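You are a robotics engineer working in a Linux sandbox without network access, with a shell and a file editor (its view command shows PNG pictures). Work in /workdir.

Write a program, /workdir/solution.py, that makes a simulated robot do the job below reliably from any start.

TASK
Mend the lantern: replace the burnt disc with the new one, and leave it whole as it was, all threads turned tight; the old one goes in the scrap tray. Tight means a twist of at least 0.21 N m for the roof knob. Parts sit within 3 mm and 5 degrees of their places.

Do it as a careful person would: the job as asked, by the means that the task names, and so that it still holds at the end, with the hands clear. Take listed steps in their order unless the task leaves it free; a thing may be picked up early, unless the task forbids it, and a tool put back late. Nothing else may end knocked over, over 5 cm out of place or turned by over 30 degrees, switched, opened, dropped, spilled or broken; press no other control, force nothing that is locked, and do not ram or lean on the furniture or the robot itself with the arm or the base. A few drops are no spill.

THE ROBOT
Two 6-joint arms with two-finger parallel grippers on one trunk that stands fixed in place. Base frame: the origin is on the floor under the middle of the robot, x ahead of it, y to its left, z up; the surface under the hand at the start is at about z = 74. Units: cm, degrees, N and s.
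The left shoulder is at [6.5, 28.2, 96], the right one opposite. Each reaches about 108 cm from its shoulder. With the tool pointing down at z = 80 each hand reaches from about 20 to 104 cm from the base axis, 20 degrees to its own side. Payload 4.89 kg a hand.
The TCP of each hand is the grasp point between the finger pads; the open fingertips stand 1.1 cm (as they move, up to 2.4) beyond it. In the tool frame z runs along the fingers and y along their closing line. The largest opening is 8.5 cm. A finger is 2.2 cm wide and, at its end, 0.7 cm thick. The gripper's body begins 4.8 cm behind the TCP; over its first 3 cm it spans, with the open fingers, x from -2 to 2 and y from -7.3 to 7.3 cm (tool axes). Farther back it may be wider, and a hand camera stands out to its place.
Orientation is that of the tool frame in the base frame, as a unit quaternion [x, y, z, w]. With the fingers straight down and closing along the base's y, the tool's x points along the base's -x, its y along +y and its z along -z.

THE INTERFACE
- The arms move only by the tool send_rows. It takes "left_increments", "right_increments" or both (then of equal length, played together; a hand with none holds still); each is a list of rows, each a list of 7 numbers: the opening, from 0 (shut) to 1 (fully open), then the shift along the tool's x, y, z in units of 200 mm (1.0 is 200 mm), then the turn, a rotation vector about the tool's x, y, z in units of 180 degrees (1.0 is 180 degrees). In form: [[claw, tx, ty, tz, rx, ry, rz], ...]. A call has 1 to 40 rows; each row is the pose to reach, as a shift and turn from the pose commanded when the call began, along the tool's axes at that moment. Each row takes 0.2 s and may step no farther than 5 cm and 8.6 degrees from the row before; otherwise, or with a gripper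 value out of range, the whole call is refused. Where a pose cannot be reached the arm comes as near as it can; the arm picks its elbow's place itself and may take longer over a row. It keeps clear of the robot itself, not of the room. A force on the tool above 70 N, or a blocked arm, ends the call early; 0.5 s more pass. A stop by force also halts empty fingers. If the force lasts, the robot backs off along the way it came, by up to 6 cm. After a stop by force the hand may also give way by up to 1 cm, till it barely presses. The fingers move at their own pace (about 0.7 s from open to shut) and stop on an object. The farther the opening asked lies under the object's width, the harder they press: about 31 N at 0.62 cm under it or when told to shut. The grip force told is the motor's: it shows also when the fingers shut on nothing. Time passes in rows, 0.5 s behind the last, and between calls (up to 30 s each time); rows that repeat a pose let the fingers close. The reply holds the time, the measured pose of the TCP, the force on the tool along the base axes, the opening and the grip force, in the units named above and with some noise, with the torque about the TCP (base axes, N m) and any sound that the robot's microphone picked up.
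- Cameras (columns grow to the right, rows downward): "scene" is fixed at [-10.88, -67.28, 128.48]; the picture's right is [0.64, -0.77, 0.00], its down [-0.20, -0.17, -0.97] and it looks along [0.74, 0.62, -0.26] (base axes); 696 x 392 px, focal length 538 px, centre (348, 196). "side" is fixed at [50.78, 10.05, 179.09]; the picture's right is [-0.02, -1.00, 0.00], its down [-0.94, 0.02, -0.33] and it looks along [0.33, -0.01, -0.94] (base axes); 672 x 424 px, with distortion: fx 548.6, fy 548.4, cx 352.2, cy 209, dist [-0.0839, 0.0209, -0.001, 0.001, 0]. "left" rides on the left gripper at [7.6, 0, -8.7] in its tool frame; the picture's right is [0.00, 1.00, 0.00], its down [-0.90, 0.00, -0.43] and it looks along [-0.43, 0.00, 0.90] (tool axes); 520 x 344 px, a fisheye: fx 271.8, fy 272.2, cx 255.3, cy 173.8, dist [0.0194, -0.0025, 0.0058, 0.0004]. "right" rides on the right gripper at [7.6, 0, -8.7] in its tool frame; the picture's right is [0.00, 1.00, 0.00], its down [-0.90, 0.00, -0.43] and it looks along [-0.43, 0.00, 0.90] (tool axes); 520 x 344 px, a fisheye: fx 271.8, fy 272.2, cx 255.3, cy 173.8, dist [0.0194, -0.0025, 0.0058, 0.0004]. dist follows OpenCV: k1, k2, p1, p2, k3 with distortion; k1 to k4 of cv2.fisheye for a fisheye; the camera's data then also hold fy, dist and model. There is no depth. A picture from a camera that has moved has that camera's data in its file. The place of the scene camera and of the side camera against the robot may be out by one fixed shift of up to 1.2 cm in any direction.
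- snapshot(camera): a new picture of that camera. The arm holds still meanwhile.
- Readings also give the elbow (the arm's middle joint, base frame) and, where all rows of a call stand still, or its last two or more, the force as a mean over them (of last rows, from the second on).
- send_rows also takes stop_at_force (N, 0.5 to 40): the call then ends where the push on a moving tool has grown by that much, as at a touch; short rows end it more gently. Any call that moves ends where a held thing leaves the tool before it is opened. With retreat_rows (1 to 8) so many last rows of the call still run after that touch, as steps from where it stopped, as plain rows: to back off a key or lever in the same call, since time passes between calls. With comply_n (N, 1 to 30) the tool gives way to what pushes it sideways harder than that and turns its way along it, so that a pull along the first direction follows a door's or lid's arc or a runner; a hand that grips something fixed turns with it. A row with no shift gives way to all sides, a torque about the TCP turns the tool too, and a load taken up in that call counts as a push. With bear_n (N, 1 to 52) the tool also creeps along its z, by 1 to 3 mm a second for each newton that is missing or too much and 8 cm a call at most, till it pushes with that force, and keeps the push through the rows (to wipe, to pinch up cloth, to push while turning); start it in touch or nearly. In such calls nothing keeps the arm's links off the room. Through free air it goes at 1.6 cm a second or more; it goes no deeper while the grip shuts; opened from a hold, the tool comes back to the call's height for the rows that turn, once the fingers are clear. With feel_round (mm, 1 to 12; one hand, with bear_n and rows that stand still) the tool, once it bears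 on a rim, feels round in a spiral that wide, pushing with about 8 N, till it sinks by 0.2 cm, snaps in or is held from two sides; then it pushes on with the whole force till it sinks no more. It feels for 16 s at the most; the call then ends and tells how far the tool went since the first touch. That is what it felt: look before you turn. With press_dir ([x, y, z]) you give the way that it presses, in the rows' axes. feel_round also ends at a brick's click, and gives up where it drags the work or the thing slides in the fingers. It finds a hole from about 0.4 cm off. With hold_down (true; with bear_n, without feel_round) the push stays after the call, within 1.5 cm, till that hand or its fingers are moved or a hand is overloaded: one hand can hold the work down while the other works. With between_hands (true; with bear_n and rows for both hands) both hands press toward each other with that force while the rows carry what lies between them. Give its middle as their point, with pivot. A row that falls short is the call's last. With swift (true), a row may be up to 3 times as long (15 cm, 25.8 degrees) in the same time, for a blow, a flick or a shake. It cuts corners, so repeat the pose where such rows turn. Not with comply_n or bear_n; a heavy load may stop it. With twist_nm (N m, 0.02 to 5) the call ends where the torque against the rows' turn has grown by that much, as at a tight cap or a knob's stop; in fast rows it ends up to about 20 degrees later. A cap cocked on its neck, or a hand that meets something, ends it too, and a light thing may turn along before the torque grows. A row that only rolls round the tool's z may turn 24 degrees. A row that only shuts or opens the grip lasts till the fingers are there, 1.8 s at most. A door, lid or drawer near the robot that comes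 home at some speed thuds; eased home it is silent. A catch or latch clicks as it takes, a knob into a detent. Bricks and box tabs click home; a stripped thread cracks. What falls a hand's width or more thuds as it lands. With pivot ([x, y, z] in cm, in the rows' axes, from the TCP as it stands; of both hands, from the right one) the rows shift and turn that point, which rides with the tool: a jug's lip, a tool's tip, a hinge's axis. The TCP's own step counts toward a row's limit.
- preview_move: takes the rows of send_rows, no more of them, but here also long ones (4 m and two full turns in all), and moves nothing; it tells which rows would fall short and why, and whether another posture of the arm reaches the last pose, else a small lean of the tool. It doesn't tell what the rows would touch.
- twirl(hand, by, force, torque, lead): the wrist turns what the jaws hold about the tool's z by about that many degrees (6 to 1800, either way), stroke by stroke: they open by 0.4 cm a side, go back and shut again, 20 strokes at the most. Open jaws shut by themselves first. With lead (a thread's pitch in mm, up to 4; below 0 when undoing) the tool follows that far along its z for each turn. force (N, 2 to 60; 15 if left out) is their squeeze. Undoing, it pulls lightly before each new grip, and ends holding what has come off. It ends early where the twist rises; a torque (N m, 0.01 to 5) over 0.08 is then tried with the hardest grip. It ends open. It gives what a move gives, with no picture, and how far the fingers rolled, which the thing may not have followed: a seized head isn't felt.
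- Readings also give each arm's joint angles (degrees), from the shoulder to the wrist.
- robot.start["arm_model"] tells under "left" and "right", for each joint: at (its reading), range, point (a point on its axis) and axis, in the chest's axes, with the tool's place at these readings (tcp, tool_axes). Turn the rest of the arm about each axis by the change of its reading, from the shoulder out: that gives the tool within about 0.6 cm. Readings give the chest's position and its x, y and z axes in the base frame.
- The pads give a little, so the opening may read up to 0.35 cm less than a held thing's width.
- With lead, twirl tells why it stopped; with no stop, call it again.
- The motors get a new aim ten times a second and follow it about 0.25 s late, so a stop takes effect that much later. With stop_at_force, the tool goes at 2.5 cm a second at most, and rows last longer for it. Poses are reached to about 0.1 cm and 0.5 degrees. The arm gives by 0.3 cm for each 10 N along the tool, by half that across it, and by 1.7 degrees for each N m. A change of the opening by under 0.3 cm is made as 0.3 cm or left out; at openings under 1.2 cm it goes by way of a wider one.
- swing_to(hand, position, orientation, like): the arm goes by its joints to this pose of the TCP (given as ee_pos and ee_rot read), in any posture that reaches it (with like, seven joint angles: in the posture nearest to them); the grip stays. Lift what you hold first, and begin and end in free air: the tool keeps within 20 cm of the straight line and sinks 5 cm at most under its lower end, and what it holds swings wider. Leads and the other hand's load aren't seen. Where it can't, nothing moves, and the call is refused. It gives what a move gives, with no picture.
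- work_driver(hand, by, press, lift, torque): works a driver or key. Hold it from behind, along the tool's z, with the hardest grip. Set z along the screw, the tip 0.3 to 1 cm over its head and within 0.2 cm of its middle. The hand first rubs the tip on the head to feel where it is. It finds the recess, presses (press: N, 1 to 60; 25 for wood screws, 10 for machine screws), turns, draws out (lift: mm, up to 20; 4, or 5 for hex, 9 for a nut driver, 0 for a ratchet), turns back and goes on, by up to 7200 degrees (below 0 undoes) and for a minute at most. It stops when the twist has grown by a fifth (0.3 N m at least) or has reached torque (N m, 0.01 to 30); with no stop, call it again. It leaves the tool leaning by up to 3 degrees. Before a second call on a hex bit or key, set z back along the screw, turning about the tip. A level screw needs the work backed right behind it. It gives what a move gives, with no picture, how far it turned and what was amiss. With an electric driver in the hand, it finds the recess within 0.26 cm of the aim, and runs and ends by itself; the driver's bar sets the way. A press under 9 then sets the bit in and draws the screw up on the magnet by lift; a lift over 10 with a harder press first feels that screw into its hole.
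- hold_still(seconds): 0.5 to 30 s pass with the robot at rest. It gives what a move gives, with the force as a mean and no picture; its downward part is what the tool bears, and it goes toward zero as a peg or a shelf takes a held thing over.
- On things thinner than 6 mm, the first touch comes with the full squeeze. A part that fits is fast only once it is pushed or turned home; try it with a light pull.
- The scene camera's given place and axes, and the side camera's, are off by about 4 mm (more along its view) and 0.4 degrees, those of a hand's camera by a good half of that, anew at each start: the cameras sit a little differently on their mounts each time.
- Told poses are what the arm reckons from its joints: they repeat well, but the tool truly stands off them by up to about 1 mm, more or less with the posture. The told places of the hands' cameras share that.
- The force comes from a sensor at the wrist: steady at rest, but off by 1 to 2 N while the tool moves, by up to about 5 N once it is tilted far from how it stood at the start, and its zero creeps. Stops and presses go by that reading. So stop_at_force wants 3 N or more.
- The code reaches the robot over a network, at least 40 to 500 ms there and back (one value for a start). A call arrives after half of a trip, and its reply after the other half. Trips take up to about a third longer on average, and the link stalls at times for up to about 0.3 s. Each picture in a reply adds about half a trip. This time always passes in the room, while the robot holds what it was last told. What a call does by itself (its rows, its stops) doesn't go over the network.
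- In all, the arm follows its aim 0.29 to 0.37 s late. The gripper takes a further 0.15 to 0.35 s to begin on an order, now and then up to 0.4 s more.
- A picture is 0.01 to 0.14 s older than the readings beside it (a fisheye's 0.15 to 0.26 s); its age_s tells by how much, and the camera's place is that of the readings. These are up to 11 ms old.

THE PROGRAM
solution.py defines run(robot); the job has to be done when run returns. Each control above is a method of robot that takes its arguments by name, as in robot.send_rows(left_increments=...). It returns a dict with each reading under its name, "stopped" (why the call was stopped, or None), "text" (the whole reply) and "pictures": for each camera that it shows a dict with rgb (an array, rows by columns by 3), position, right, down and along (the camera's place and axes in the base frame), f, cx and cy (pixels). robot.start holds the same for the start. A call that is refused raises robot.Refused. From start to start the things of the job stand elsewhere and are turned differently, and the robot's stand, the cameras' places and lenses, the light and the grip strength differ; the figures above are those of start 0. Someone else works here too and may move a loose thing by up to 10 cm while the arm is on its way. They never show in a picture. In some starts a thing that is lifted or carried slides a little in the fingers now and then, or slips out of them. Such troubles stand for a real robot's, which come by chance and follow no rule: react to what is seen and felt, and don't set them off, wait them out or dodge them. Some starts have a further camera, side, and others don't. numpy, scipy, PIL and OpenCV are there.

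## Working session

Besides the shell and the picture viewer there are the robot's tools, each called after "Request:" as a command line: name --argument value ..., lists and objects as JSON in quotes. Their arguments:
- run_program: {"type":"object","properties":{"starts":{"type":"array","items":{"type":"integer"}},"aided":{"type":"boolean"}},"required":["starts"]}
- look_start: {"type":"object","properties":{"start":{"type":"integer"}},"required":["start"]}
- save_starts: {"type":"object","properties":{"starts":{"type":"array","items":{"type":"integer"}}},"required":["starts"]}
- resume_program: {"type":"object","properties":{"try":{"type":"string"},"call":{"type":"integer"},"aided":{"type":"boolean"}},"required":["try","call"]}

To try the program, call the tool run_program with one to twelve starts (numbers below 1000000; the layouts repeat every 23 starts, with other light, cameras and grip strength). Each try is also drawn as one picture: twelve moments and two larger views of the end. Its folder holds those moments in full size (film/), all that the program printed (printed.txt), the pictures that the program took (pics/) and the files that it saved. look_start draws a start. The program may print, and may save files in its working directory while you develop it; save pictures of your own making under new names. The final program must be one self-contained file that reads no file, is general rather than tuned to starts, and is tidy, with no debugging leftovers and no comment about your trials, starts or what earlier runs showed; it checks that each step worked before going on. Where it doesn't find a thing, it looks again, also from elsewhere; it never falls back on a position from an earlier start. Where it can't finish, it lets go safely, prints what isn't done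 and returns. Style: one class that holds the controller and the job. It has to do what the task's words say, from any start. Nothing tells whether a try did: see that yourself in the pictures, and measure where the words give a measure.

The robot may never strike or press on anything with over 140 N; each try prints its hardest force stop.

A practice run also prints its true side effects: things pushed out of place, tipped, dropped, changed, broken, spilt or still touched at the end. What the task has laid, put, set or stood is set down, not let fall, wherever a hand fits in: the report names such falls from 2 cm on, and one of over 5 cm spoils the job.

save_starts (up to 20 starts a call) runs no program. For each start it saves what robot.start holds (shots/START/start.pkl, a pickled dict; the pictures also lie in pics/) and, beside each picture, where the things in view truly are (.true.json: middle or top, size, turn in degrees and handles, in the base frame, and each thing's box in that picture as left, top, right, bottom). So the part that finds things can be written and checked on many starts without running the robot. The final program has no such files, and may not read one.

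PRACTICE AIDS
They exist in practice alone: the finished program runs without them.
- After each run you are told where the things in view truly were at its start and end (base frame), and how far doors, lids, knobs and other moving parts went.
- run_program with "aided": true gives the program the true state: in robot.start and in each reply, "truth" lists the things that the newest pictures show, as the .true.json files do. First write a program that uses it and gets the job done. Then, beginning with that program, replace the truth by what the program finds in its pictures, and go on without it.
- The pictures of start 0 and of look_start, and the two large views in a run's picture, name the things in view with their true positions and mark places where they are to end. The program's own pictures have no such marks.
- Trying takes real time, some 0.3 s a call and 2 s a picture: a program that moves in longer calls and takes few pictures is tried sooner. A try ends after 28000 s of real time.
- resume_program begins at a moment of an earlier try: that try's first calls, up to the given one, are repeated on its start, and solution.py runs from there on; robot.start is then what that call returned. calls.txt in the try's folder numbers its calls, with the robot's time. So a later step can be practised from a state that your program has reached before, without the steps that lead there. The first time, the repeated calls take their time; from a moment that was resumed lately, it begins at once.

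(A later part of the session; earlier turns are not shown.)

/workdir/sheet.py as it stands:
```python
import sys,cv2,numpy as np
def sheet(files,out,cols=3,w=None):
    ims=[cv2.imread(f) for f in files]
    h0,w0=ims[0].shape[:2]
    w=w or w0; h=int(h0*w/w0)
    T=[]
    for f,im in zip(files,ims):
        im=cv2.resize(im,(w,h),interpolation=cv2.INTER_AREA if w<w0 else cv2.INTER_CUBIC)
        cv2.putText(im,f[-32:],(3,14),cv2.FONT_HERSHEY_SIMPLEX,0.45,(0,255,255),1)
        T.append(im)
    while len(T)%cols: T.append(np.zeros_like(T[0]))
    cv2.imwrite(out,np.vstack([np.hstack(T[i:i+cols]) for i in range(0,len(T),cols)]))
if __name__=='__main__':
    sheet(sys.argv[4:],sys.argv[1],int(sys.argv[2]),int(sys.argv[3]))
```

View /workdir/v/side.png

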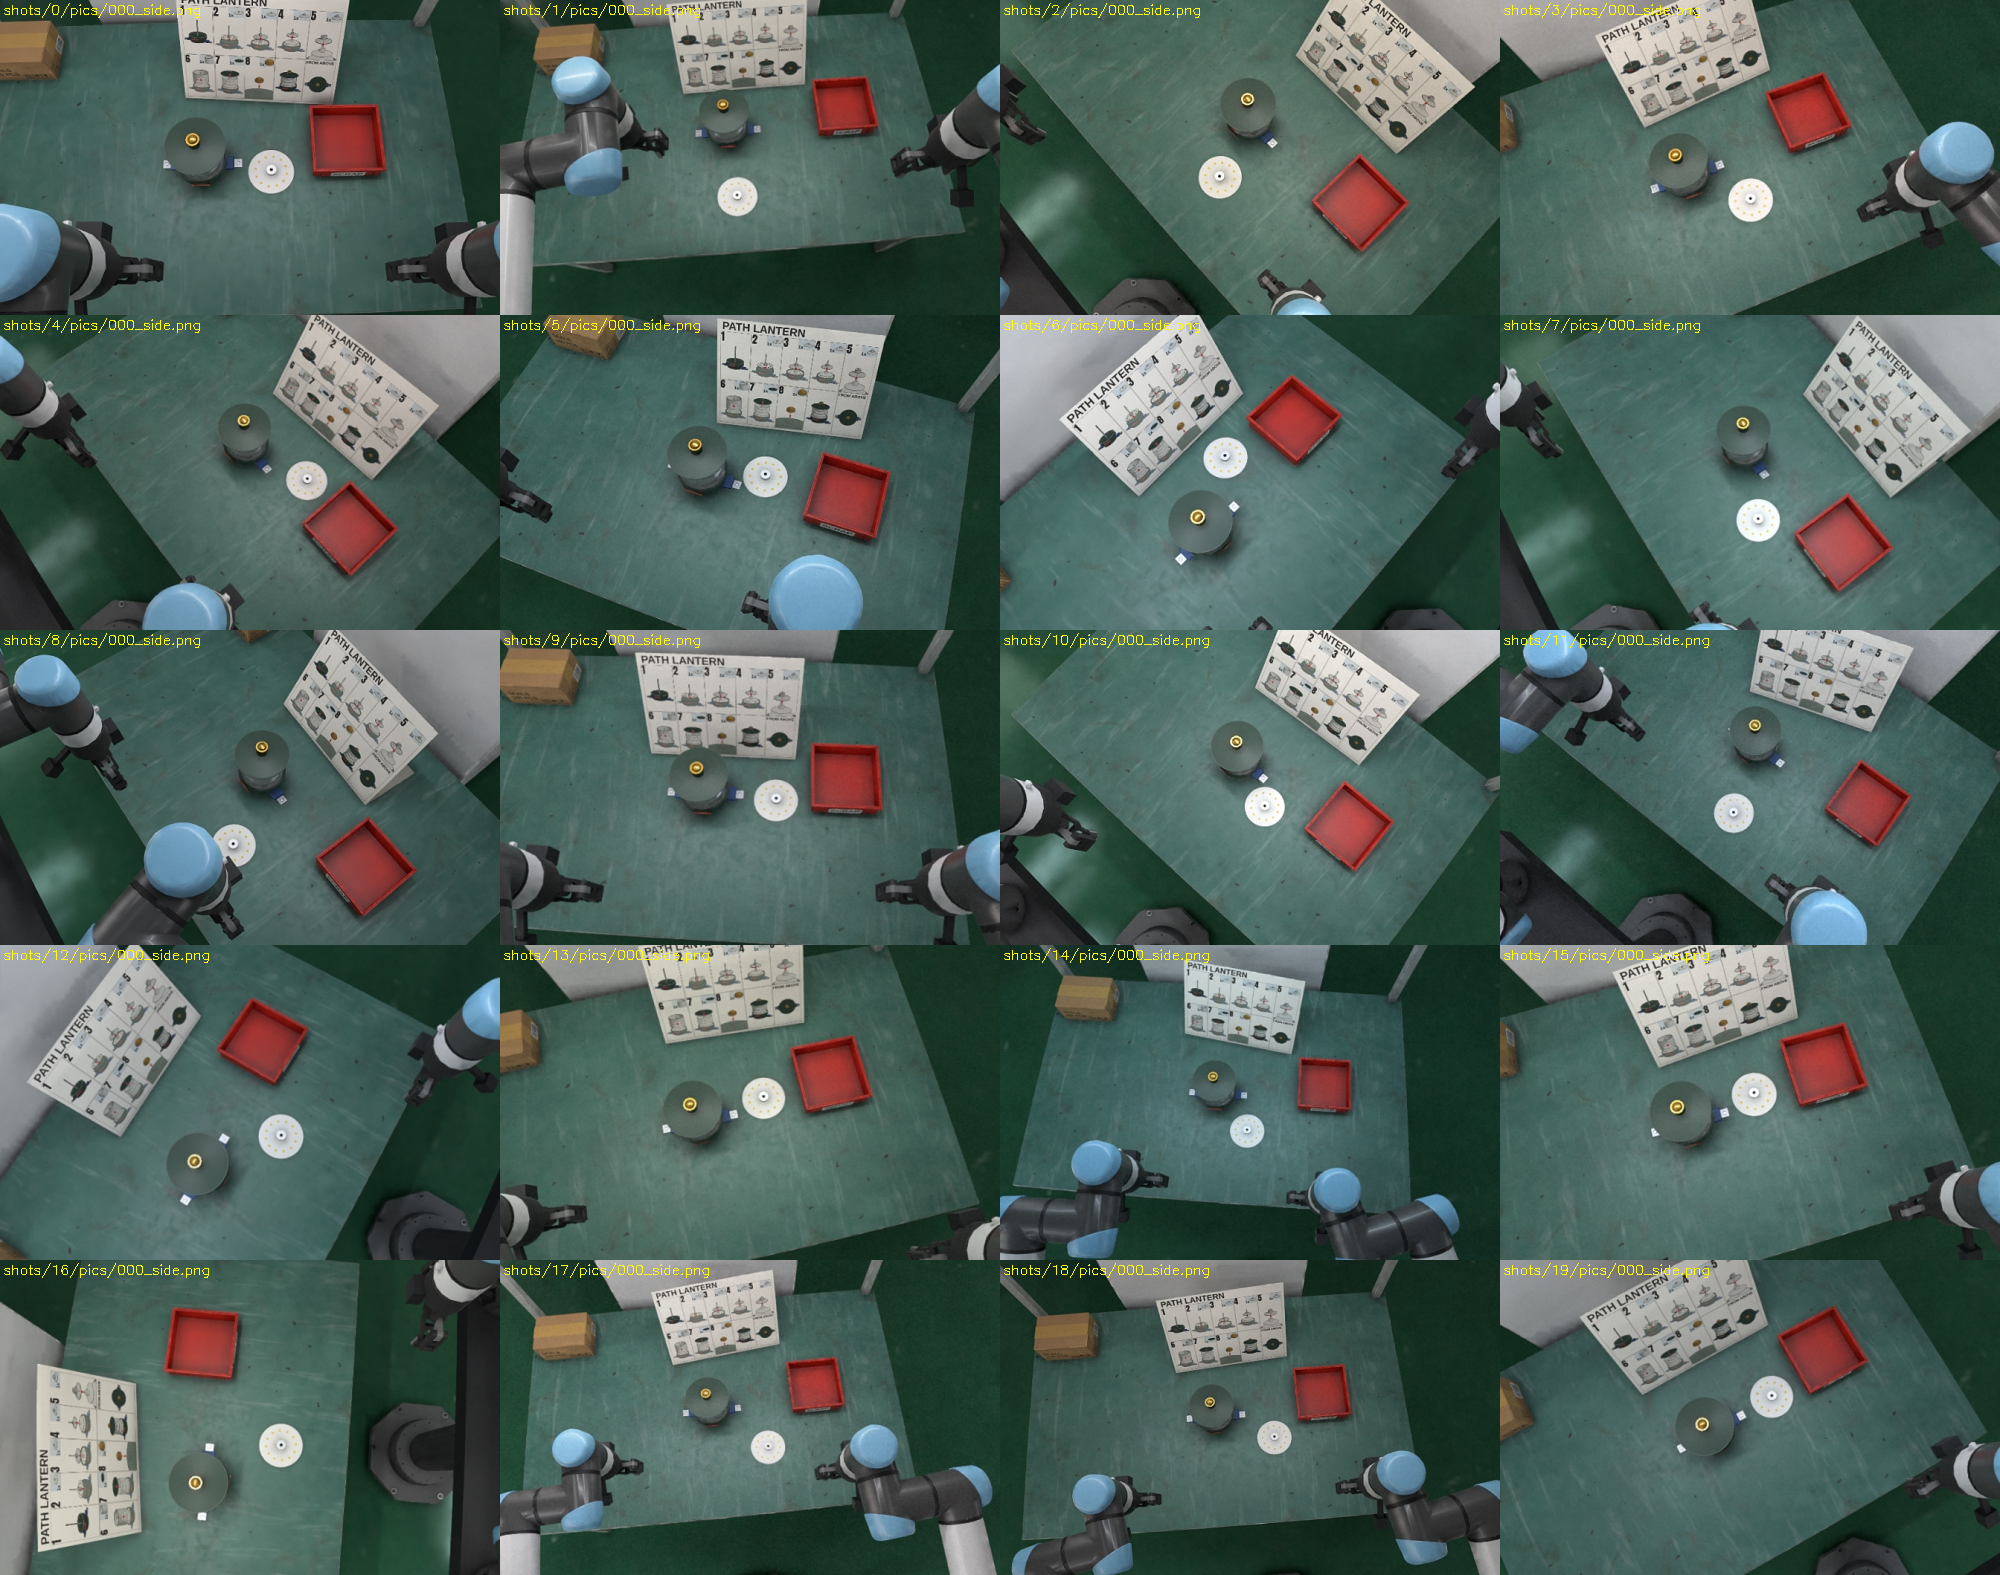

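View /workdir/v/scene.png

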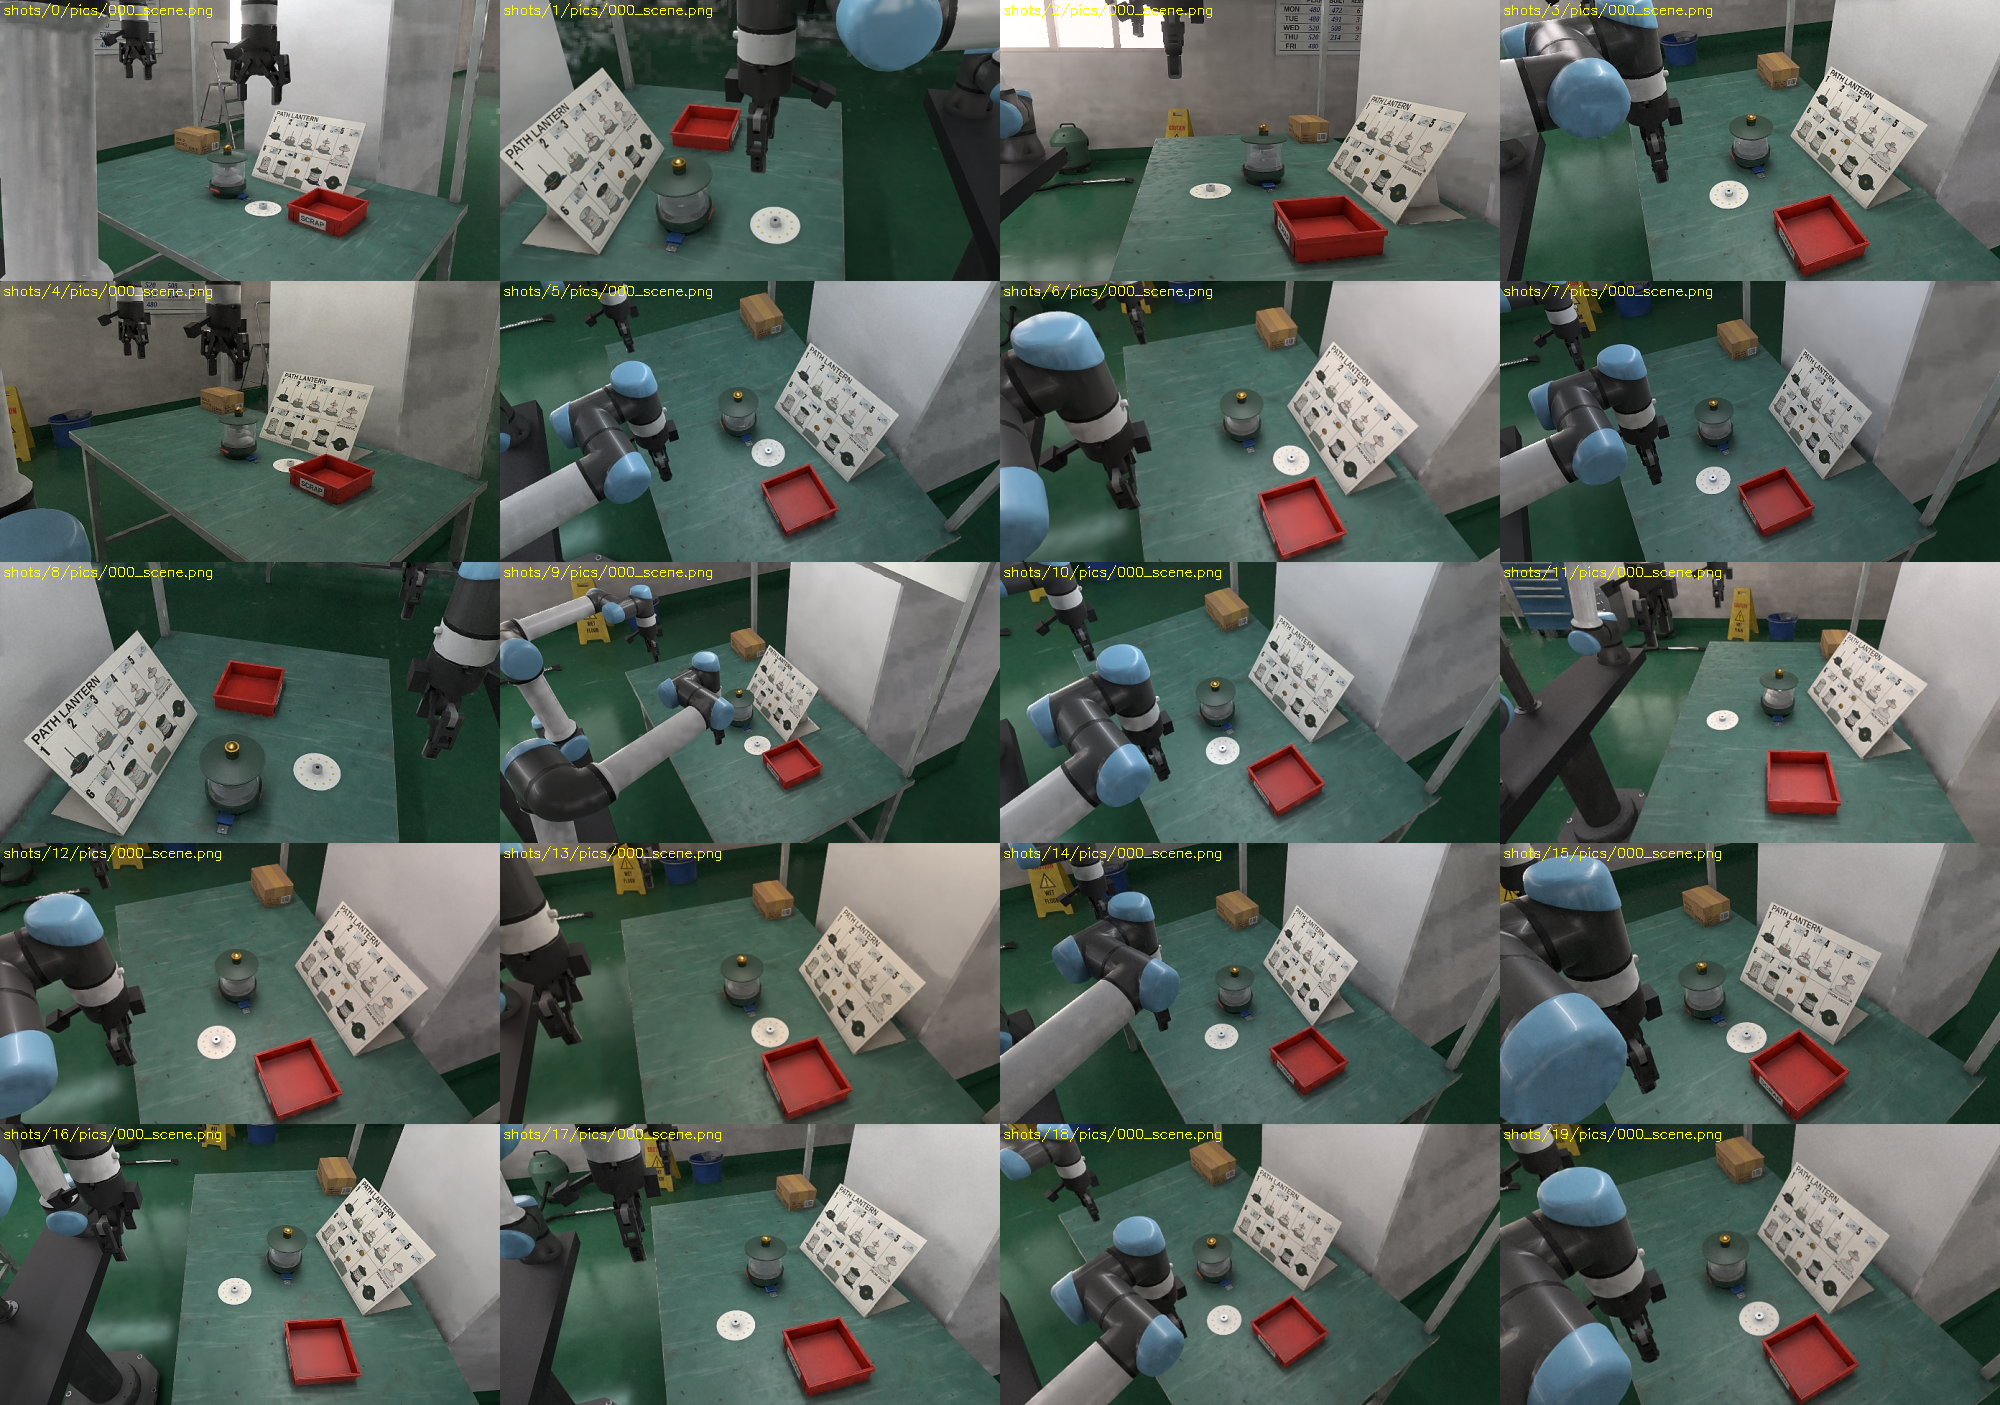

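View /workdir/v/z0.png

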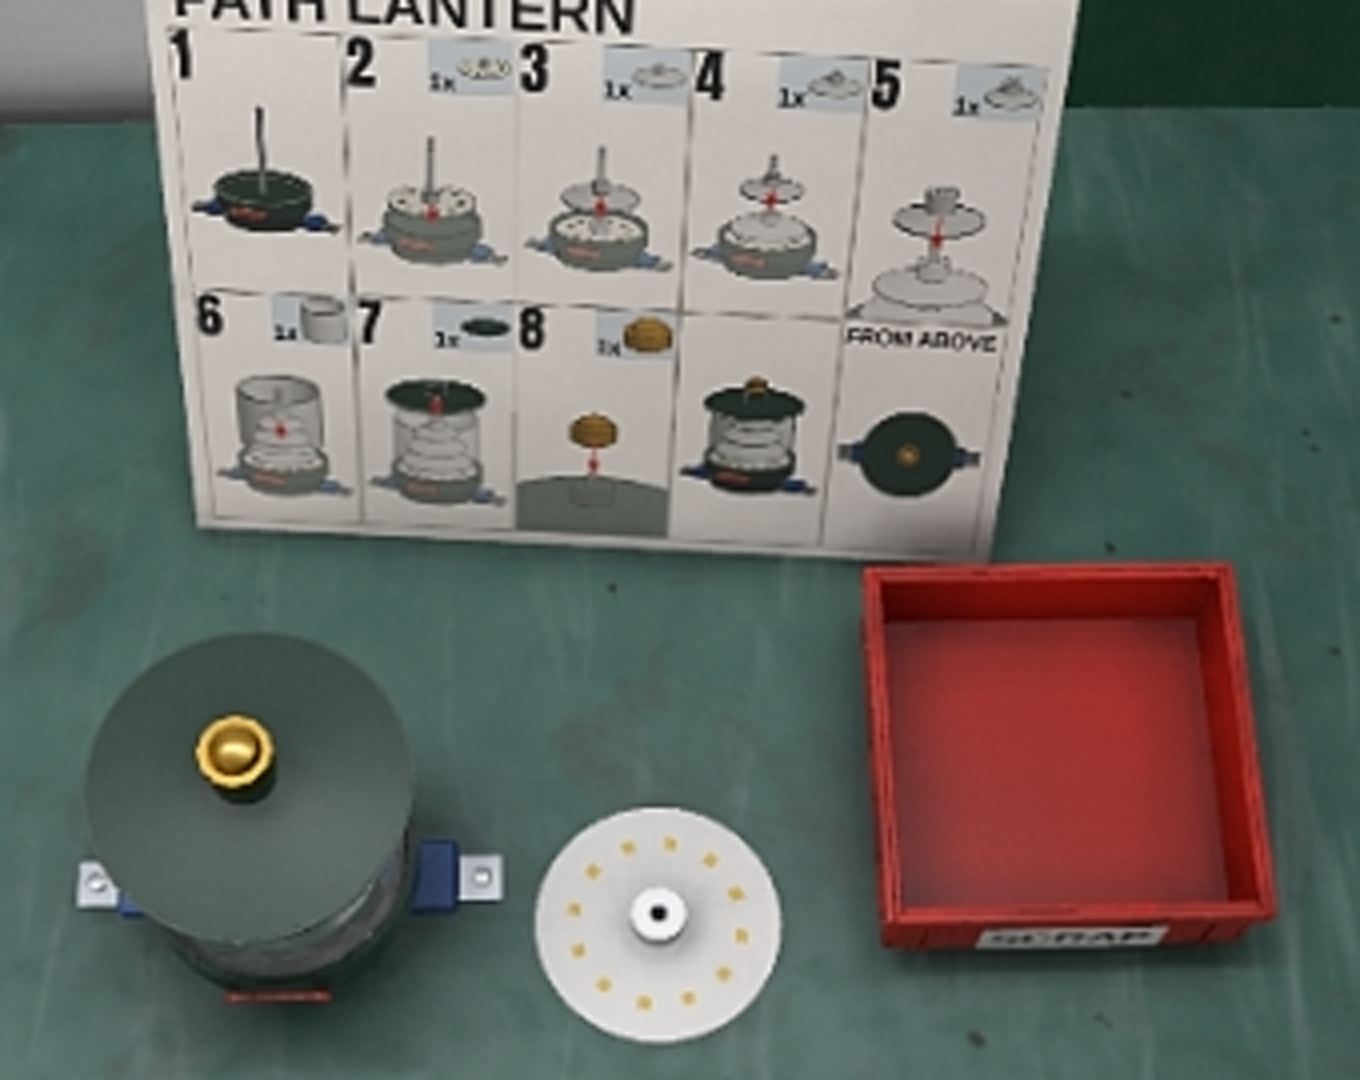

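View /workdir/v/z1.png

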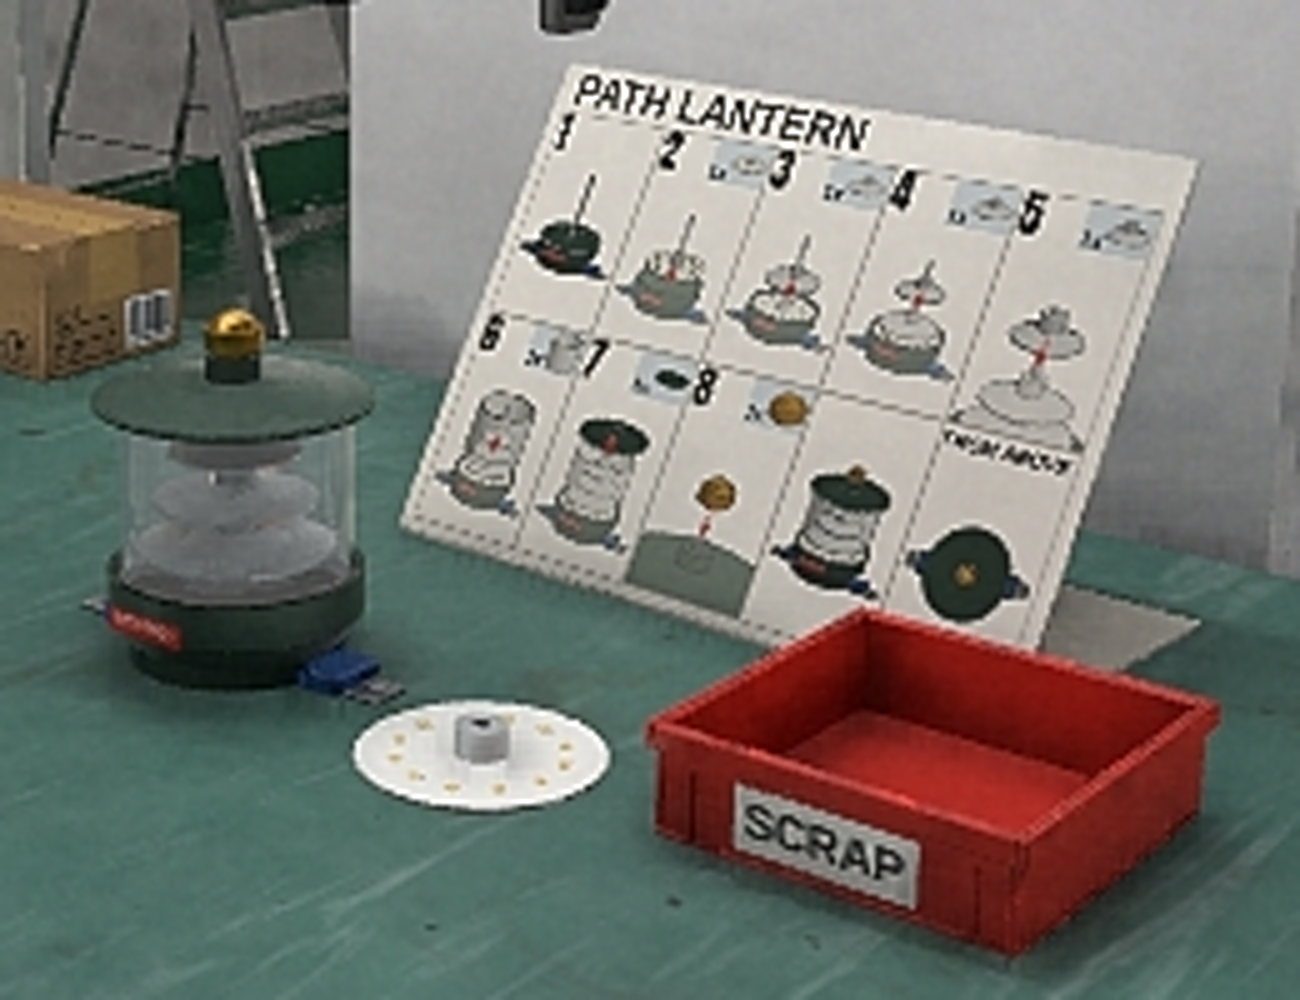

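```bash
cd /workdir; cat > base.py <<'E'
import numpy as np, cv2, time, pickle
from scipy.spatial.transform import Rotation as Rot
np.set_printoptions(precision=3, suppress=True, linewidth=160)
DOWN = np.diag([-1., 1., -1.])
def tool(yaw=0., tilt=0.):
    return Rot.from_euler('ZY', [yaw, -tilt], degrees=True).as_matrix() @ DOWN
class B:
    def __init__(s, robot):
        s.robot = robot; s.r = robot.start
        s.claw = {h: (1.0 if s.r[h+'_finger_force']<5 else 0.0) for h in ('left','right')}
        s.claw = {h: (min(1,s.r[h+'_grip_width']/8.5) if s.r[h+'_finger_force']<5 else 0.0) for h in ('left','right')}
    def pose(s, h):
        return np.array(s.r[h+'_ee_pos']), Rot.from_quat(s.r[h+'_ee_rot']).as_matrix()
    def rep(s, h, tag=''):
        r = s.r; p, R = s.pose(h)
        print(tag, 't', r['time_s'], p, 'z', R[:,2], 'yaw %.1f'%np.degrees(np.arctan2(-R[1,0], -R[0,0])), 'F', r[h+'_force'], 'T', r[h+'_wrist_torque'], 'w', r[h+'_grip_width'], r[h+'_finger_force'], r['stopped'])
    def send(s, h, rows, **kw):
        s.r = s.robot.send_rows(**{h+'_increments': [list(map(float, r)) for r in rows]}, **kw); return s.r
    def move(s, h, p=None, R=None, claw=None, step=3., hold=0, **kw):
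        p0, R0 = s.pose(h)
        p = p0 if p is None else np.array(p, float); R = R0 if R is None else R
        if claw is not None: s.claw[h] = claw
        d = R0.T @ (p-p0); rv = Rot.from_matrix(R0.T @ R).as_rotvec(degrees=True)
        n = int(max(1, np.ceil(np.linalg.norm(d)/step), np.ceil(np.linalg.norm(rv)/8)))
        assert n+hold<=40
        rows = [[s.claw[h], *(d*k/n/20), *(rv*k/n/180)] for k in range(1, n+1)]
        rows += [rows[-1]]*hold
        return s.send(h, rows, **kw)
    def rel(s, h, d, step=1., hold=0, **kw):
        p0, R0 = s.pose(h)
        return s.move(h, p0+np.array(d), None, step=step, hold=hold, **kw)
    def grip(s, h, c):
        s.claw[h] = c
        return s.send(h, [[c,0,0,0,0,0,0]]*3)
    def snap(s, c):
        s.r = s.robot.snapshot(camera=c); return s.r['pictures'][c]
E
cat > e1.py <<'E'
def run(robot):
    b = B(robot); L='left'
    print(robot.start.keys()); print(robot.start.get('truth'))
    c=np.array([86,25,0.])
    t=time.time()
    b.move(L,[76,25,104],tool()); print(b.r['text'], b.r['pictures'].keys(), time.time()-t)
    b.snap(L); print(b.r['text'])
    b.move(L,[86,25,100],tool()); b.rep(L); b.snap(L)
    b.move(L,[86,25,95],tool()); b.rep(L); b.snap(L)
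    b.move(L,[86,25,92.4],tool(),step=1); b.rep(L); b.snap(L)
    b.grip(L,0); b.rep(L); b.snap(L); b.snap('scene')
    b.r=robot.twirl(hand=L,by=-1500,force=30,lead=-1.0); print(b.r['text']); b.snap(L); b.snap('scene')
E
cat base.py e1.py > solution.py
```

```text
(no output)
```

Request:
run_program --starts '[0]' --aided true

```text
start 0: the program crashed; ended at 3 s after 2 calls; force stops 0; side effects: none; picture: runs/002_start0/film.png
truly, at the start (base frame, cm): new disc middle [83.5, 6.6, 74.9], turned -160.0 degrees; large louvre middle [86.0, 25.0, 81.1], turned -90.0 degrees; medium louvre middle [86.0, 25.0, 83.7], turned -90.0 degrees; small louvre middle [86.0, 25.0, 86.3], turned -90.0 degrees; lantern globe middle [86.0, 25.0, 83.0], turned -90.0 degrees; lantern roof middle [86.0, 25.0, 89.1], turned -90.0 degrees; roof knob middle [86.0, 25.0, 91.5], turned -90.0 degrees; burnt disc middle [86.0, 25.0, 78.9], turned -90.0 degrees; scrap tray top [91.0, -13.5, 74.4], turned -90.0 degrees
truly, at the end (base frame, cm): new disc middle [83.5, 6.6, 74.9], turned -160.0 degrees; large louvre middle [86.0, 25.0, 81.1], turned -90.0 degrees; medium louvre middle [86.0, 25.0, 83.7], turned -90.0 degrees; small louvre middle [86.0, 25.0, 86.3], turned -90.0 degrees; lantern globe middle [86.0, 25.0, 83.0], turned -90.0 degrees; lantern roof middle [86.0, 25.0, 89.1], turned -90.0 degrees; roof knob middle [86.0, 25.0, 91.5], turned -90.0 degrees; burnt disc middle [86.0, 25.0, 78.9], turned -90.0 degrees; scrap tray top [91.0, -13.5, 74.4], turned -90.0 degrees
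 'foot_top_z': [74.0, 75.8]}, {'name': 'large louvre', 'centre': [86.0, 25.0, 81.1], 'size': [10.6, 10.6, 2.6], 'yaw': -90.0, 'tilt': 0, 'foot_top_z': [79.8, 82.4]}, {'name': 'medium louvre', 'centre': [86.0, 25.0, 83.7], 'size': [8.8, 8.8, 2.6], 'yaw': -90.0, 'tilt': 0, 'foot_top_z': [82.4, 85.0]}, {'name': 'small louvre', 'centre': [86.0, 25.0, 86.3], 'size': [7.0, 7.0, 2.6], 'yaw': -90.0, 'tilt': 0, 'foot_top_z': [85.0, 87.6]}, {'name': 'lantern globe', 'centre': [86.0, 25.0, 83.0], 'size': [12.4, 12.4, 9.5], 'yaw': -90.0, 'tilt': 0, 'foot_top_z': [78.3, 87.8]}, {'name': 'lantern roof', 'centre': [86.0, 25.0, 89.1], 'size': [14.8, 14.8, 2.6], 'yaw': -90.0, 'tilt': 0, 'foot_top_z': [87.8, 90.4]}, {'name': 'roof knob', 'centre': [86.0, 25.0, 91.5], 'size': [3.2, 3.2, 2.2], 'yaw': -90.0, 'tilt': 0, 'foot_top_z': [90.4, 92.6]}, {'name': 'burnt disc', 'centre': [86.0, 25.0, 78.9], 'size': [12.2, 12.2, 1.8], 'yaw': -90.0, 'tilt': 0, 'foot_top_z': [78.0, 79.8]}, {'name': 'scrap tray', 'top': [91.0, -13.5, 74.4], 'size': [16.4, 16.4], 'yaw': -90.0}]
time_s: 2.5
left_ee_pos: [76.03, 25.0, 104.04]
left_ee_rot: [-0.002, 1.0, 0.0, -0.001]
left_force: [0.5, -0.9, 0.7]
left_wrist_torque: [0.1, 0.1, 0.0]
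left_grip_width: 8.53
left_finger_force: 0.0
left_joint angles: [2.9, 31.0, 0.0, 65.2, 96.0, 90.0, 3.1]
left_elbow: [27.81, 40.19, 132.4]
right_ee_pos: [54.0, -14.98, 116.68]
right_ee_rot: [0.001, 1.0, 0.001, 0.001]
right_force: [0.1, 0.0, 0.4]
right_wrist_torque: [0.0, 0.0, 0.01]
right_grip_width: 8.53
right_finger_force: 0.0
right_joint angles: [15.3, 5.8, 0.0, 80.4, 86.3, 89.9, 15.4]
right_elbow: [9.9, -40.19, 138.28]
left joints allow a turn about the tool's z of: [170.0, -170.0]
chest position: [0.01, -0.02, 96.02]
chest axes: [[1.0, -0.0001, 0.0], [0.0001, 1.0, 0.0001], [0.0, -0.0001, 1.0]] dict_keys([]) 1.5446813106536865
taken
Traceback (most recent call last):
  File "solution.py", line 44, in run
    b.move(L,[86,25,100],tool()); b.rep(L); b.snap(L)
    ~~~~~~^^^^^^^^^^^^^^^^^^^^^^
  File "solution.py", line 20, in move
    p0, R0 = s.pose(h)
             ~~~~~~^^^
  File "solution.py", line 13, in pose
    return np.array(s.r[h+'_ee_pos']), Rot.from_quat(s.r[h+'_ee_rot']).as_matrix()
                    ~~~^^^^^^^^^^^^^
KeyError: 'left_ee_pos'
```

```bash
cd /workdir; python3 - <<'E'
s=open('base.py').read()
s=s.replace("s.r = s.robot.snapshot(camera=c); return s.r['pictures'][c]","s.sr = s.robot.snapshot(camera=c); return s.sr['pictures'][c]")
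open('base.py','w').write(s)
E
cat > e1.py <<'E'
def run(robot):
    b = B(robot); L='left'
    b.move(L,[76,25,104],tool())
    b.snap(L); print(b.sr.keys())
    b.move(L,[86,25,100],tool()); b.rep(L); b.snap(L)
    b.move(L,[86,25,95],tool()); b.rep(L); b.snap(L)
    b.move(L,[86,25,92.4],tool(),step=1); b.rep(L); b.snap(L)
    b.grip(L,0); b.rep(L); b.snap(L); b.snap('scene')
    b.r=robot.twirl(hand=L,by=-1500,force=30,lead=-1.0); print(b.r['text']); b.snap(L); b.snap('scene')
E
cat base.py e1.py > solution.py
```

```text
(no output)
```

Request:
run_program --starts '[0]' --aided true

```text
start 0: the program ran to its end; ended at 81 s after 14 calls; force stops 0; side effects: none; picture: runs/003_start0/film.png
truly, at the start (base frame, cm): new disc middle [83.5, 6.6, 74.9], turned -160.0 degrees; large louvre middle [86.0, 25.0, 81.1], turned -90.0 degrees; medium louvre middle [86.0, 25.0, 83.7], turned -90.0 degrees; small louvre middle [86.0, 25.0, 86.3], turned -90.0 degrees; lantern globe middle [86.0, 25.0, 83.0], turned -90.0 degrees; lantern roof middle [86.0, 25.0, 89.1], turned -90.0 degrees; roof knob middle [86.0, 25.0, 91.5], turned -90.0 degrees; burnt disc middle [86.0, 25.0, 78.9], turned -90.0 degrees; scrap tray top [91.0, -13.5, 74.4], turned -90.0 degrees
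truly, at the end (base frame, cm): new disc middle [83.5, 6.6, 74.9], turned -160.0 degrees; large louvre middle [86.0, 25.0, 81.1], turned -90.0 degrees; medium louvre middle [86.0, 25.0, 83.7], turned -90.0 degrees; small louvre middle [86.0, 25.0, 86.3], turned -90.0 degrees; lantern globe middle [86.0, 25.0, 83.0], turned -90.0 degrees; lantern roof middle [86.0, 25.0, 89.1], turned -90.0 degrees; roof knob middle [86.0, 25.0, 91.8], turned 60.0 degrees; burnt disc middle [86.0, 25.0, 78.9], turned -90.0 degrees; scrap tray top [91.0, -13.5, 74.4], turned -90.0 degrees; lantern leaflet middle [114.0, 8.8, 87.3], turned -94.0 degrees; scrap tray middle [91.0, -13.5, 76.7], turned -90.0 degrees
dict_keys(['stopped', 'text', 'taken', 'truth', 'pictures'])
 t 4.2 [85.98 24.97 99.97] z [-0.002 -0.002 -1.   ] yaw -0.3 F [-0.3, -0.1, -0.4] T [-0.01, -0.02, 0.0] w 8.53 0.0 None
 t 5.5 [86.01 25.01 95.08] z [ 0.004  0.004 -1.   ] yaw 0.1 F [0.3, 0.1, 0.2] T [-0.01, 0.05, 0.0] w 8.53 0.1 None
 t 6.9 [86.02 24.99 92.31] z [-0.002 -0.002 -1.   ] yaw -0.0 F [0.8, 0.1, 0.0] T [-0.02, 0.11, 0.01] w 8.53 0.0 None
 t 9.2 [86.02 25.15 92.34] z [-0.002  0.002 -1.   ] yaw 0.1 F [-0.1, 2.4, -0.3] T [0.01, -0.04, -0.07] w 3.17 31.0 None
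time_s: 80.9
left_ee_pos: [85.97, 25.15, 92.64]
left_ee_rot: [0.966, -0.257, -0.001, -0.003]
left_force: [0.1, -0.3, 0.2]
left_mean force: [0.03, -0.37, 0.11]
left_wrist_torque: [0.03, 0.03, 0.0]
left_grip_width: 4.76
left_finger_force: 0.1
left_joint angles: [2.6, 49.1, 0.0, 51.2, 100.2, 90.4, 152.7]
left_elbow: [38.08, 39.89, 123.8]
right_ee_pos: [54.0, -14.97, 116.68]
right_ee_rot: [0.001, 1.0, 0.001, 0.001]
right_force: [-0.2, 0.6, 0.3]
right_mean force: [-0.13, 0.5, 0.32]
right_wrist_torque: [-0.08, -0.02, 0.0]
right_grip_width: 8.53
right_finger_force: 0.0
right_joint angles: [15.3, 5.8, 0.0, 80.4, 86.3, 89.9, 15.4]
right_elbow: [9.91, -40.2, 138.31]
chest position: [0.01, -0.01, 96.02]
chest axes: [[1.0, 0.0, 0.0], [0.0, 1.0, 0.0], [0.0, 0.0, 1.0]]
fingers rolled: -870.0
strokes: 6
```

```bash
cd /workdir; ls runs/003_start0 runs/003_start0/pics; cat runs/003_start0/calls.txt; python3 sheet.py v/a.png 3 660 runs/003_start0/pics/00[1-9]*left.png runs/003_start0/pics/01*left.png
```

```text
runs/003_start0:
calls.txt
film
film.png
pics
printed.txt
solution.py

runs/003_start0/pics:
000_left.json
000_left.png
000_right.json
000_right.png
000_scene.json
000_scene.png
000_side.json
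000_side.png
002_left.json
002_left.png
004_left.json
004_left.png
007_left.json
007_left.png
009_left.json
009_left.png
011_left.json
011_left.png
012_scene.json
012_scene.png
015_left.json
015_left.png
016_scene.json
016_scene.png
1 2.5 s send_rows
2 2.6 s snapshot
3 4.2 s send_rows
4 4.3 s snapshot
5 5.5 s send_rows
6 5.5 s snapshot
7 6.9 s send_rows
8 7.0 s snapshot
9 9.2 s send_rows
10 9.2 s snapshot
11 9.3 s snapshot
12 80.9 s twirl
13 81.0 s snapshot
14 81.1 s snapshot
```

View /workdir/v/a.png

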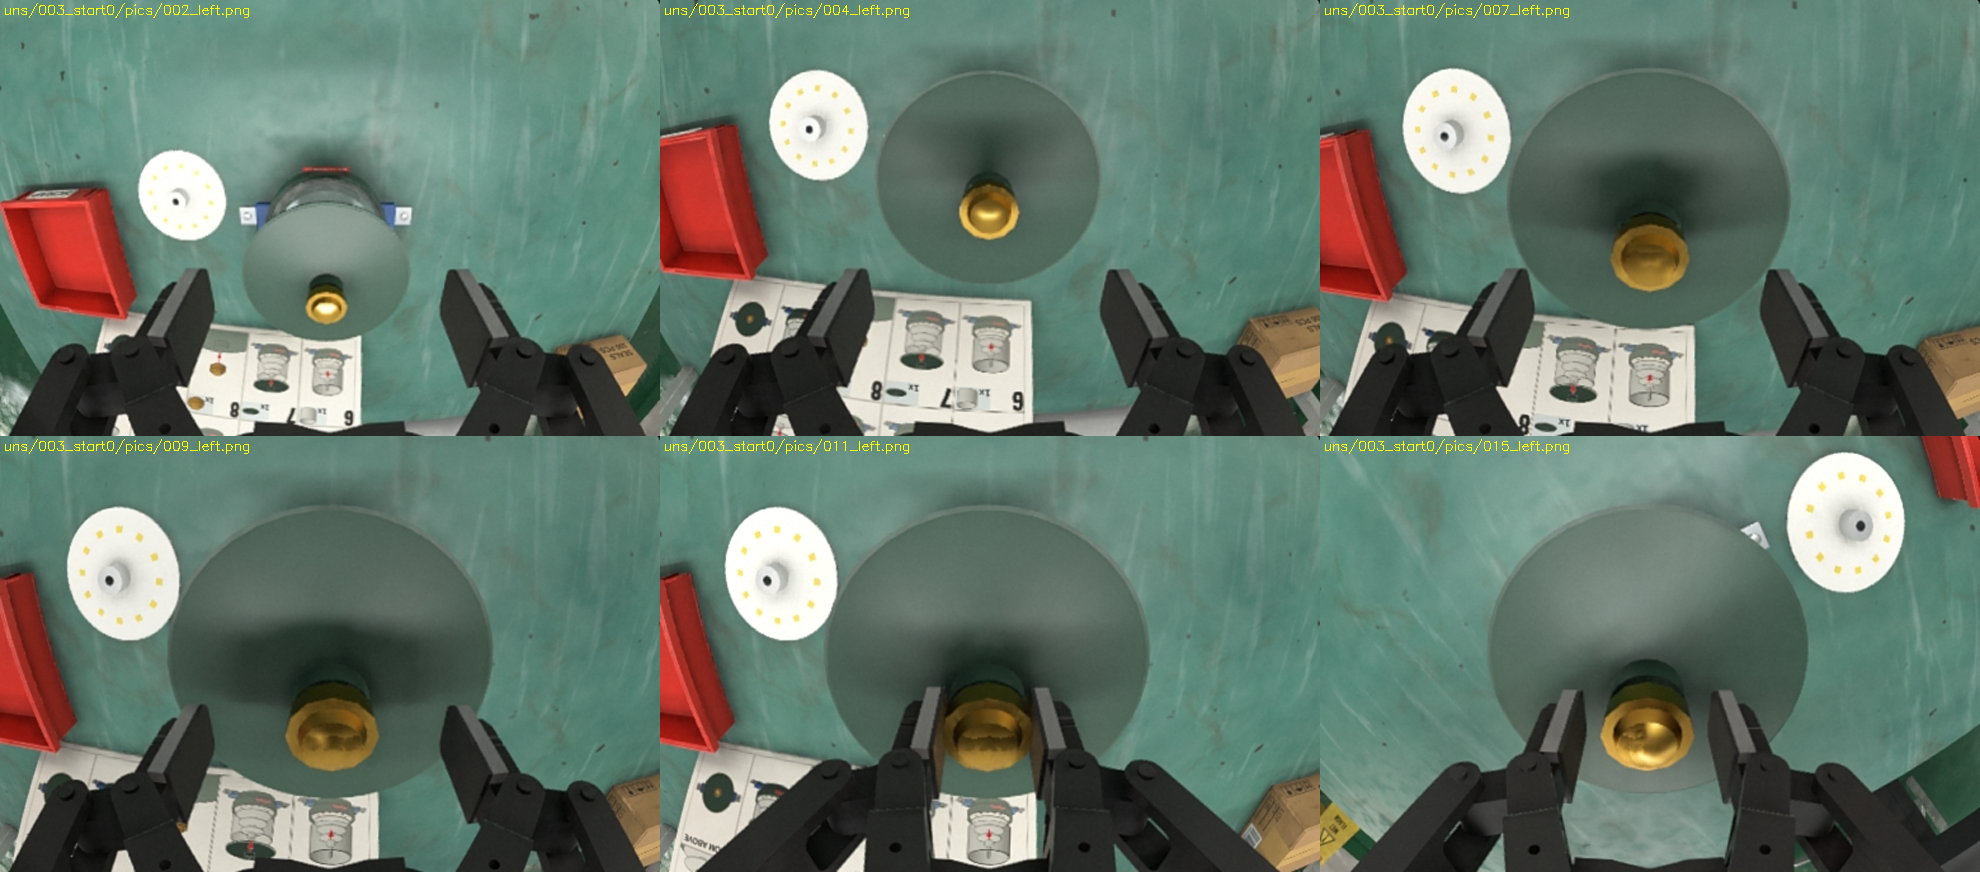

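```bash
cd /workdir; python3 - <<'E'
s=open('base.py').read()
s+='''    def tr(s,*names):
        for t in s.sr.get('truth',[]):
            if any(n in t['name'] for n in names): print('   T',t['name'],t.get('centre'),t.get('yaw'),t.get('tilt'))
    def extra(s):
        print([l for l in s.r['text'].split('\\n') if not l.startswith(('left_','right_','chest','time'))])
'''
open('base.py','w').write(s)
E
cat > e1.py <<'E'
def run(robot):
    b = B(robot); L='left'
    for i in range(3):
        b.r=robot.twirl(hand=L,by=-1500,force=30,lead=-1.25); b.rep(L); b.extra(); b.snap(L); b.tr('knob')
        if b.r['left_finger_force']>2: break
    b.claw[L]=0
    b.rel(L,[0,0,2]); b.rep(L); b.snap(L); b.tr('knob')
    b.move(L,[86,25,97],tool()); b.rep(L); b.snap(L); b.tr('knob')
    b.move(L,[89,25,97],tool()); b.rep(L); b.snap(L); b.tr('knob')
    b.move(L,[70,45,97],tool()); b.rep(L); b.snap(L); b.tr('knob')
    b.move(L,[70,45,78],tool()); b.rep(L); b.snap(L); b.tr('knob')
    b.move(L,[70,45,75],tool(),step=0.2,stop_at_force=4); b.rep(L); b.extra(); b.snap(L); b.tr('knob')
E
cat base.py e1.py > solution.py
```

```text
(no output)
```

Request:
resume_program --try "003_start0" --call 12 --aided true

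```text
start 0: the program ran to its end; ended at 229 s after 16 calls; force stops 0; side effects: ln knob is still touched; picture: runs/004_start0/film.png
truly, at the start (base frame, cm): new disc middle [83.5, 6.6, 74.9], turned -160.0 degrees; large louvre middle [86.0, 25.0, 81.1], turned -90.0 degrees; medium louvre middle [86.0, 25.0, 83.7], turned -90.0 degrees; small louvre middle [86.0, 25.0, 86.3], turned -90.0 degrees; lantern globe middle [86.0, 25.0, 83.0], turned -90.0 degrees; lantern roof middle [86.0, 25.0, 89.1], turned -90.0 degrees; roof knob middle [86.0, 25.0, 91.5], turned -90.0 degrees; burnt disc middle [86.0, 25.0, 78.9], turned -90.0 degrees; scrap tray top [91.0, -13.5, 74.4], turned -90.0 degrees
truly, at the end (base frame, cm): new disc middle [83.5, 6.6, 74.9], turned -160.0 degrees; large louvre middle [86.0, 25.0, 81.1], turned -90.0 degrees; medium louvre middle [86.0, 25.0, 83.7], turned -90.0 degrees; small louvre middle [86.0, 25.0, 86.3], turned -90.0 degrees; lantern globe middle [86.0, 25.0, 83.0], turned -90.0 degrees; lantern roof middle [86.0, 25.0, 89.1], turned -90.0 degrees; roof knob middle [70.0, 44.8, 75.5], turned -90.0 degrees; burnt disc middle [86.0, 25.0, 78.9], turned -90.0 degrees; scrap tray top [91.0, -13.5, 74.4], turned -90.0 degrees
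 t 149.5 [86.04 25.12 92.85] z [-0.006  0.002 -1.   ] yaw 150.1 F [0.1, -0.2, 0.7] T [0.02, 0.02, -0.02] w 4.76 0.0 None
['fingers rolled: -720.0', 'strokes: 5']
   T roof knob [86.0, 25.0, 92.0] 60.0 0
 t 213.2 [86.   25.14 93.67] z [-0.006 -0.013 -1.   ] yaw 149.7 F [0.2, -0.2, -1.1] T [0.01, 0.02, -0.02] w 3.17 30.8 it has come off its thread and is still held
['fingers rolled: -720.0', 'strokes: 5', 'stopped: it has come off its thread and is still held']
   T roof knob [86.0, 25.0, 92.8] 60.0 1
 t 214.5 [86.01 25.14 95.67] z [-0.006 -0.013 -1.   ] yaw 149.7 F [0.3, -0.3, -0.8] T [0.01, 0.04, -0.01] w 3.17 30.6 None
   T roof knob [86.0, 25.0, 94.8] 60.0 1
 t 219.2 [85.98 25.03 97.01] z [-0.004  0.002 -1.   ] yaw 0.2 F [0.1, -0.2, -0.4] T [0.01, 0.02, -0.02] w 3.17 30.7 None
   T roof knob [86.0, 24.9, 96.1] -90.0 1
 t 220.4 [89.02 24.97 96.96] z [ 0.002 -0.006 -1.   ] yaw -0.2 F [-0.4, 0.1, -0.2] T [-0.05, -0.07, -0.01] w 3.17 30.9 None
   T roof knob [89.0, 24.8, 96.1] -90.0 1
 t 223.3 [69.94 44.95 97.08] z [ 0.004  0.008 -1.   ] yaw 0.3 F [1.0, 0.0, -0.4] T [0.01, 0.14, -0.02] w 3.17 31.0 None
   T roof knob [70.0, 44.8, 96.3] -90.0 1
 t 225.6 [69.98 44.93 78.03] z [ 0.002 -0.    -1.   ] yaw -0.2 F [0.1, -0.4, 0.1] T [0.03, 0.02, 0.01] w 3.17 30.8 None
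   T roof knob [70.0, 44.8, 77.2] -90.0 1
 t 228.5 [70.01 44.96 76.35] z [ 0.  0. -1.] yaw -0.2 F [0.0, 0.0, 0.6] T [0.02, -0.02, 0.0] w 3.17 30.8 stopped in row 11 (left hand): the force on the tool changed by as much as was asked; the commanded pose now lies on the row's line, as far along as the tool got
["left joints allow a turn about the tool's z of: [160.0, -190.0]", "stopped in row 11 (left hand): the force on the tool changed by as much as was asked; the commanded pose now lies on the row's line, as far along as the tool got"]
   T roof knob [70.0, 44.8, 75.5] -90.0 1
```

```bash
cd /workdir; ls runs/004_start0/pics/*.png | tr '\n' ' '; cat runs/004_start0/calls.txt | tr '\n' ';'; python3 sheet.py v/a.png 3 660 $(ls runs/004_start0/pics/*left.png | tail -6)
```

```text
runs/004_start0/pics/018_left.png runs/004_start0/pics/021_left.png runs/004_start0/pics/023_left.png runs/004_start0/pics/025_left.png runs/004_start0/pics/027_left.png runs/004_start0/pics/029_left.png runs/004_start0/pics/032_left.png runs/004_start0/pics/034_left.png 1 2.5 s send_rows;2 2.6 s snapshot;3 4.2 s send_rows;4 4.3 s snapshot;5 5.5 s send_rows;6 5.5 s snapshot;7 6.9 s send_rows;8 7.0 s snapshot;9 9.2 s send_rows;10 9.2 s snapshot;11 9.3 s snapshot;12 80.9 s twirl;13 149.5 s twirl;14 149.6 s snapshot;15 213.2 s twirl;16 213.3 s snapshot;17 214.5 s send_rows;18 214.6 s snapshot;19 219.2 s send_rows;20 219.2 s snapshot;21 220.4 s send_rows;22 220.5 s snapshot;23 223.3 s send_rows;24 223.4 s snapshot;25 225.6 s send_rows;26 225.6 s snapshot;27 228.5 s send_rows;28 228.6 s snapshot;
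```

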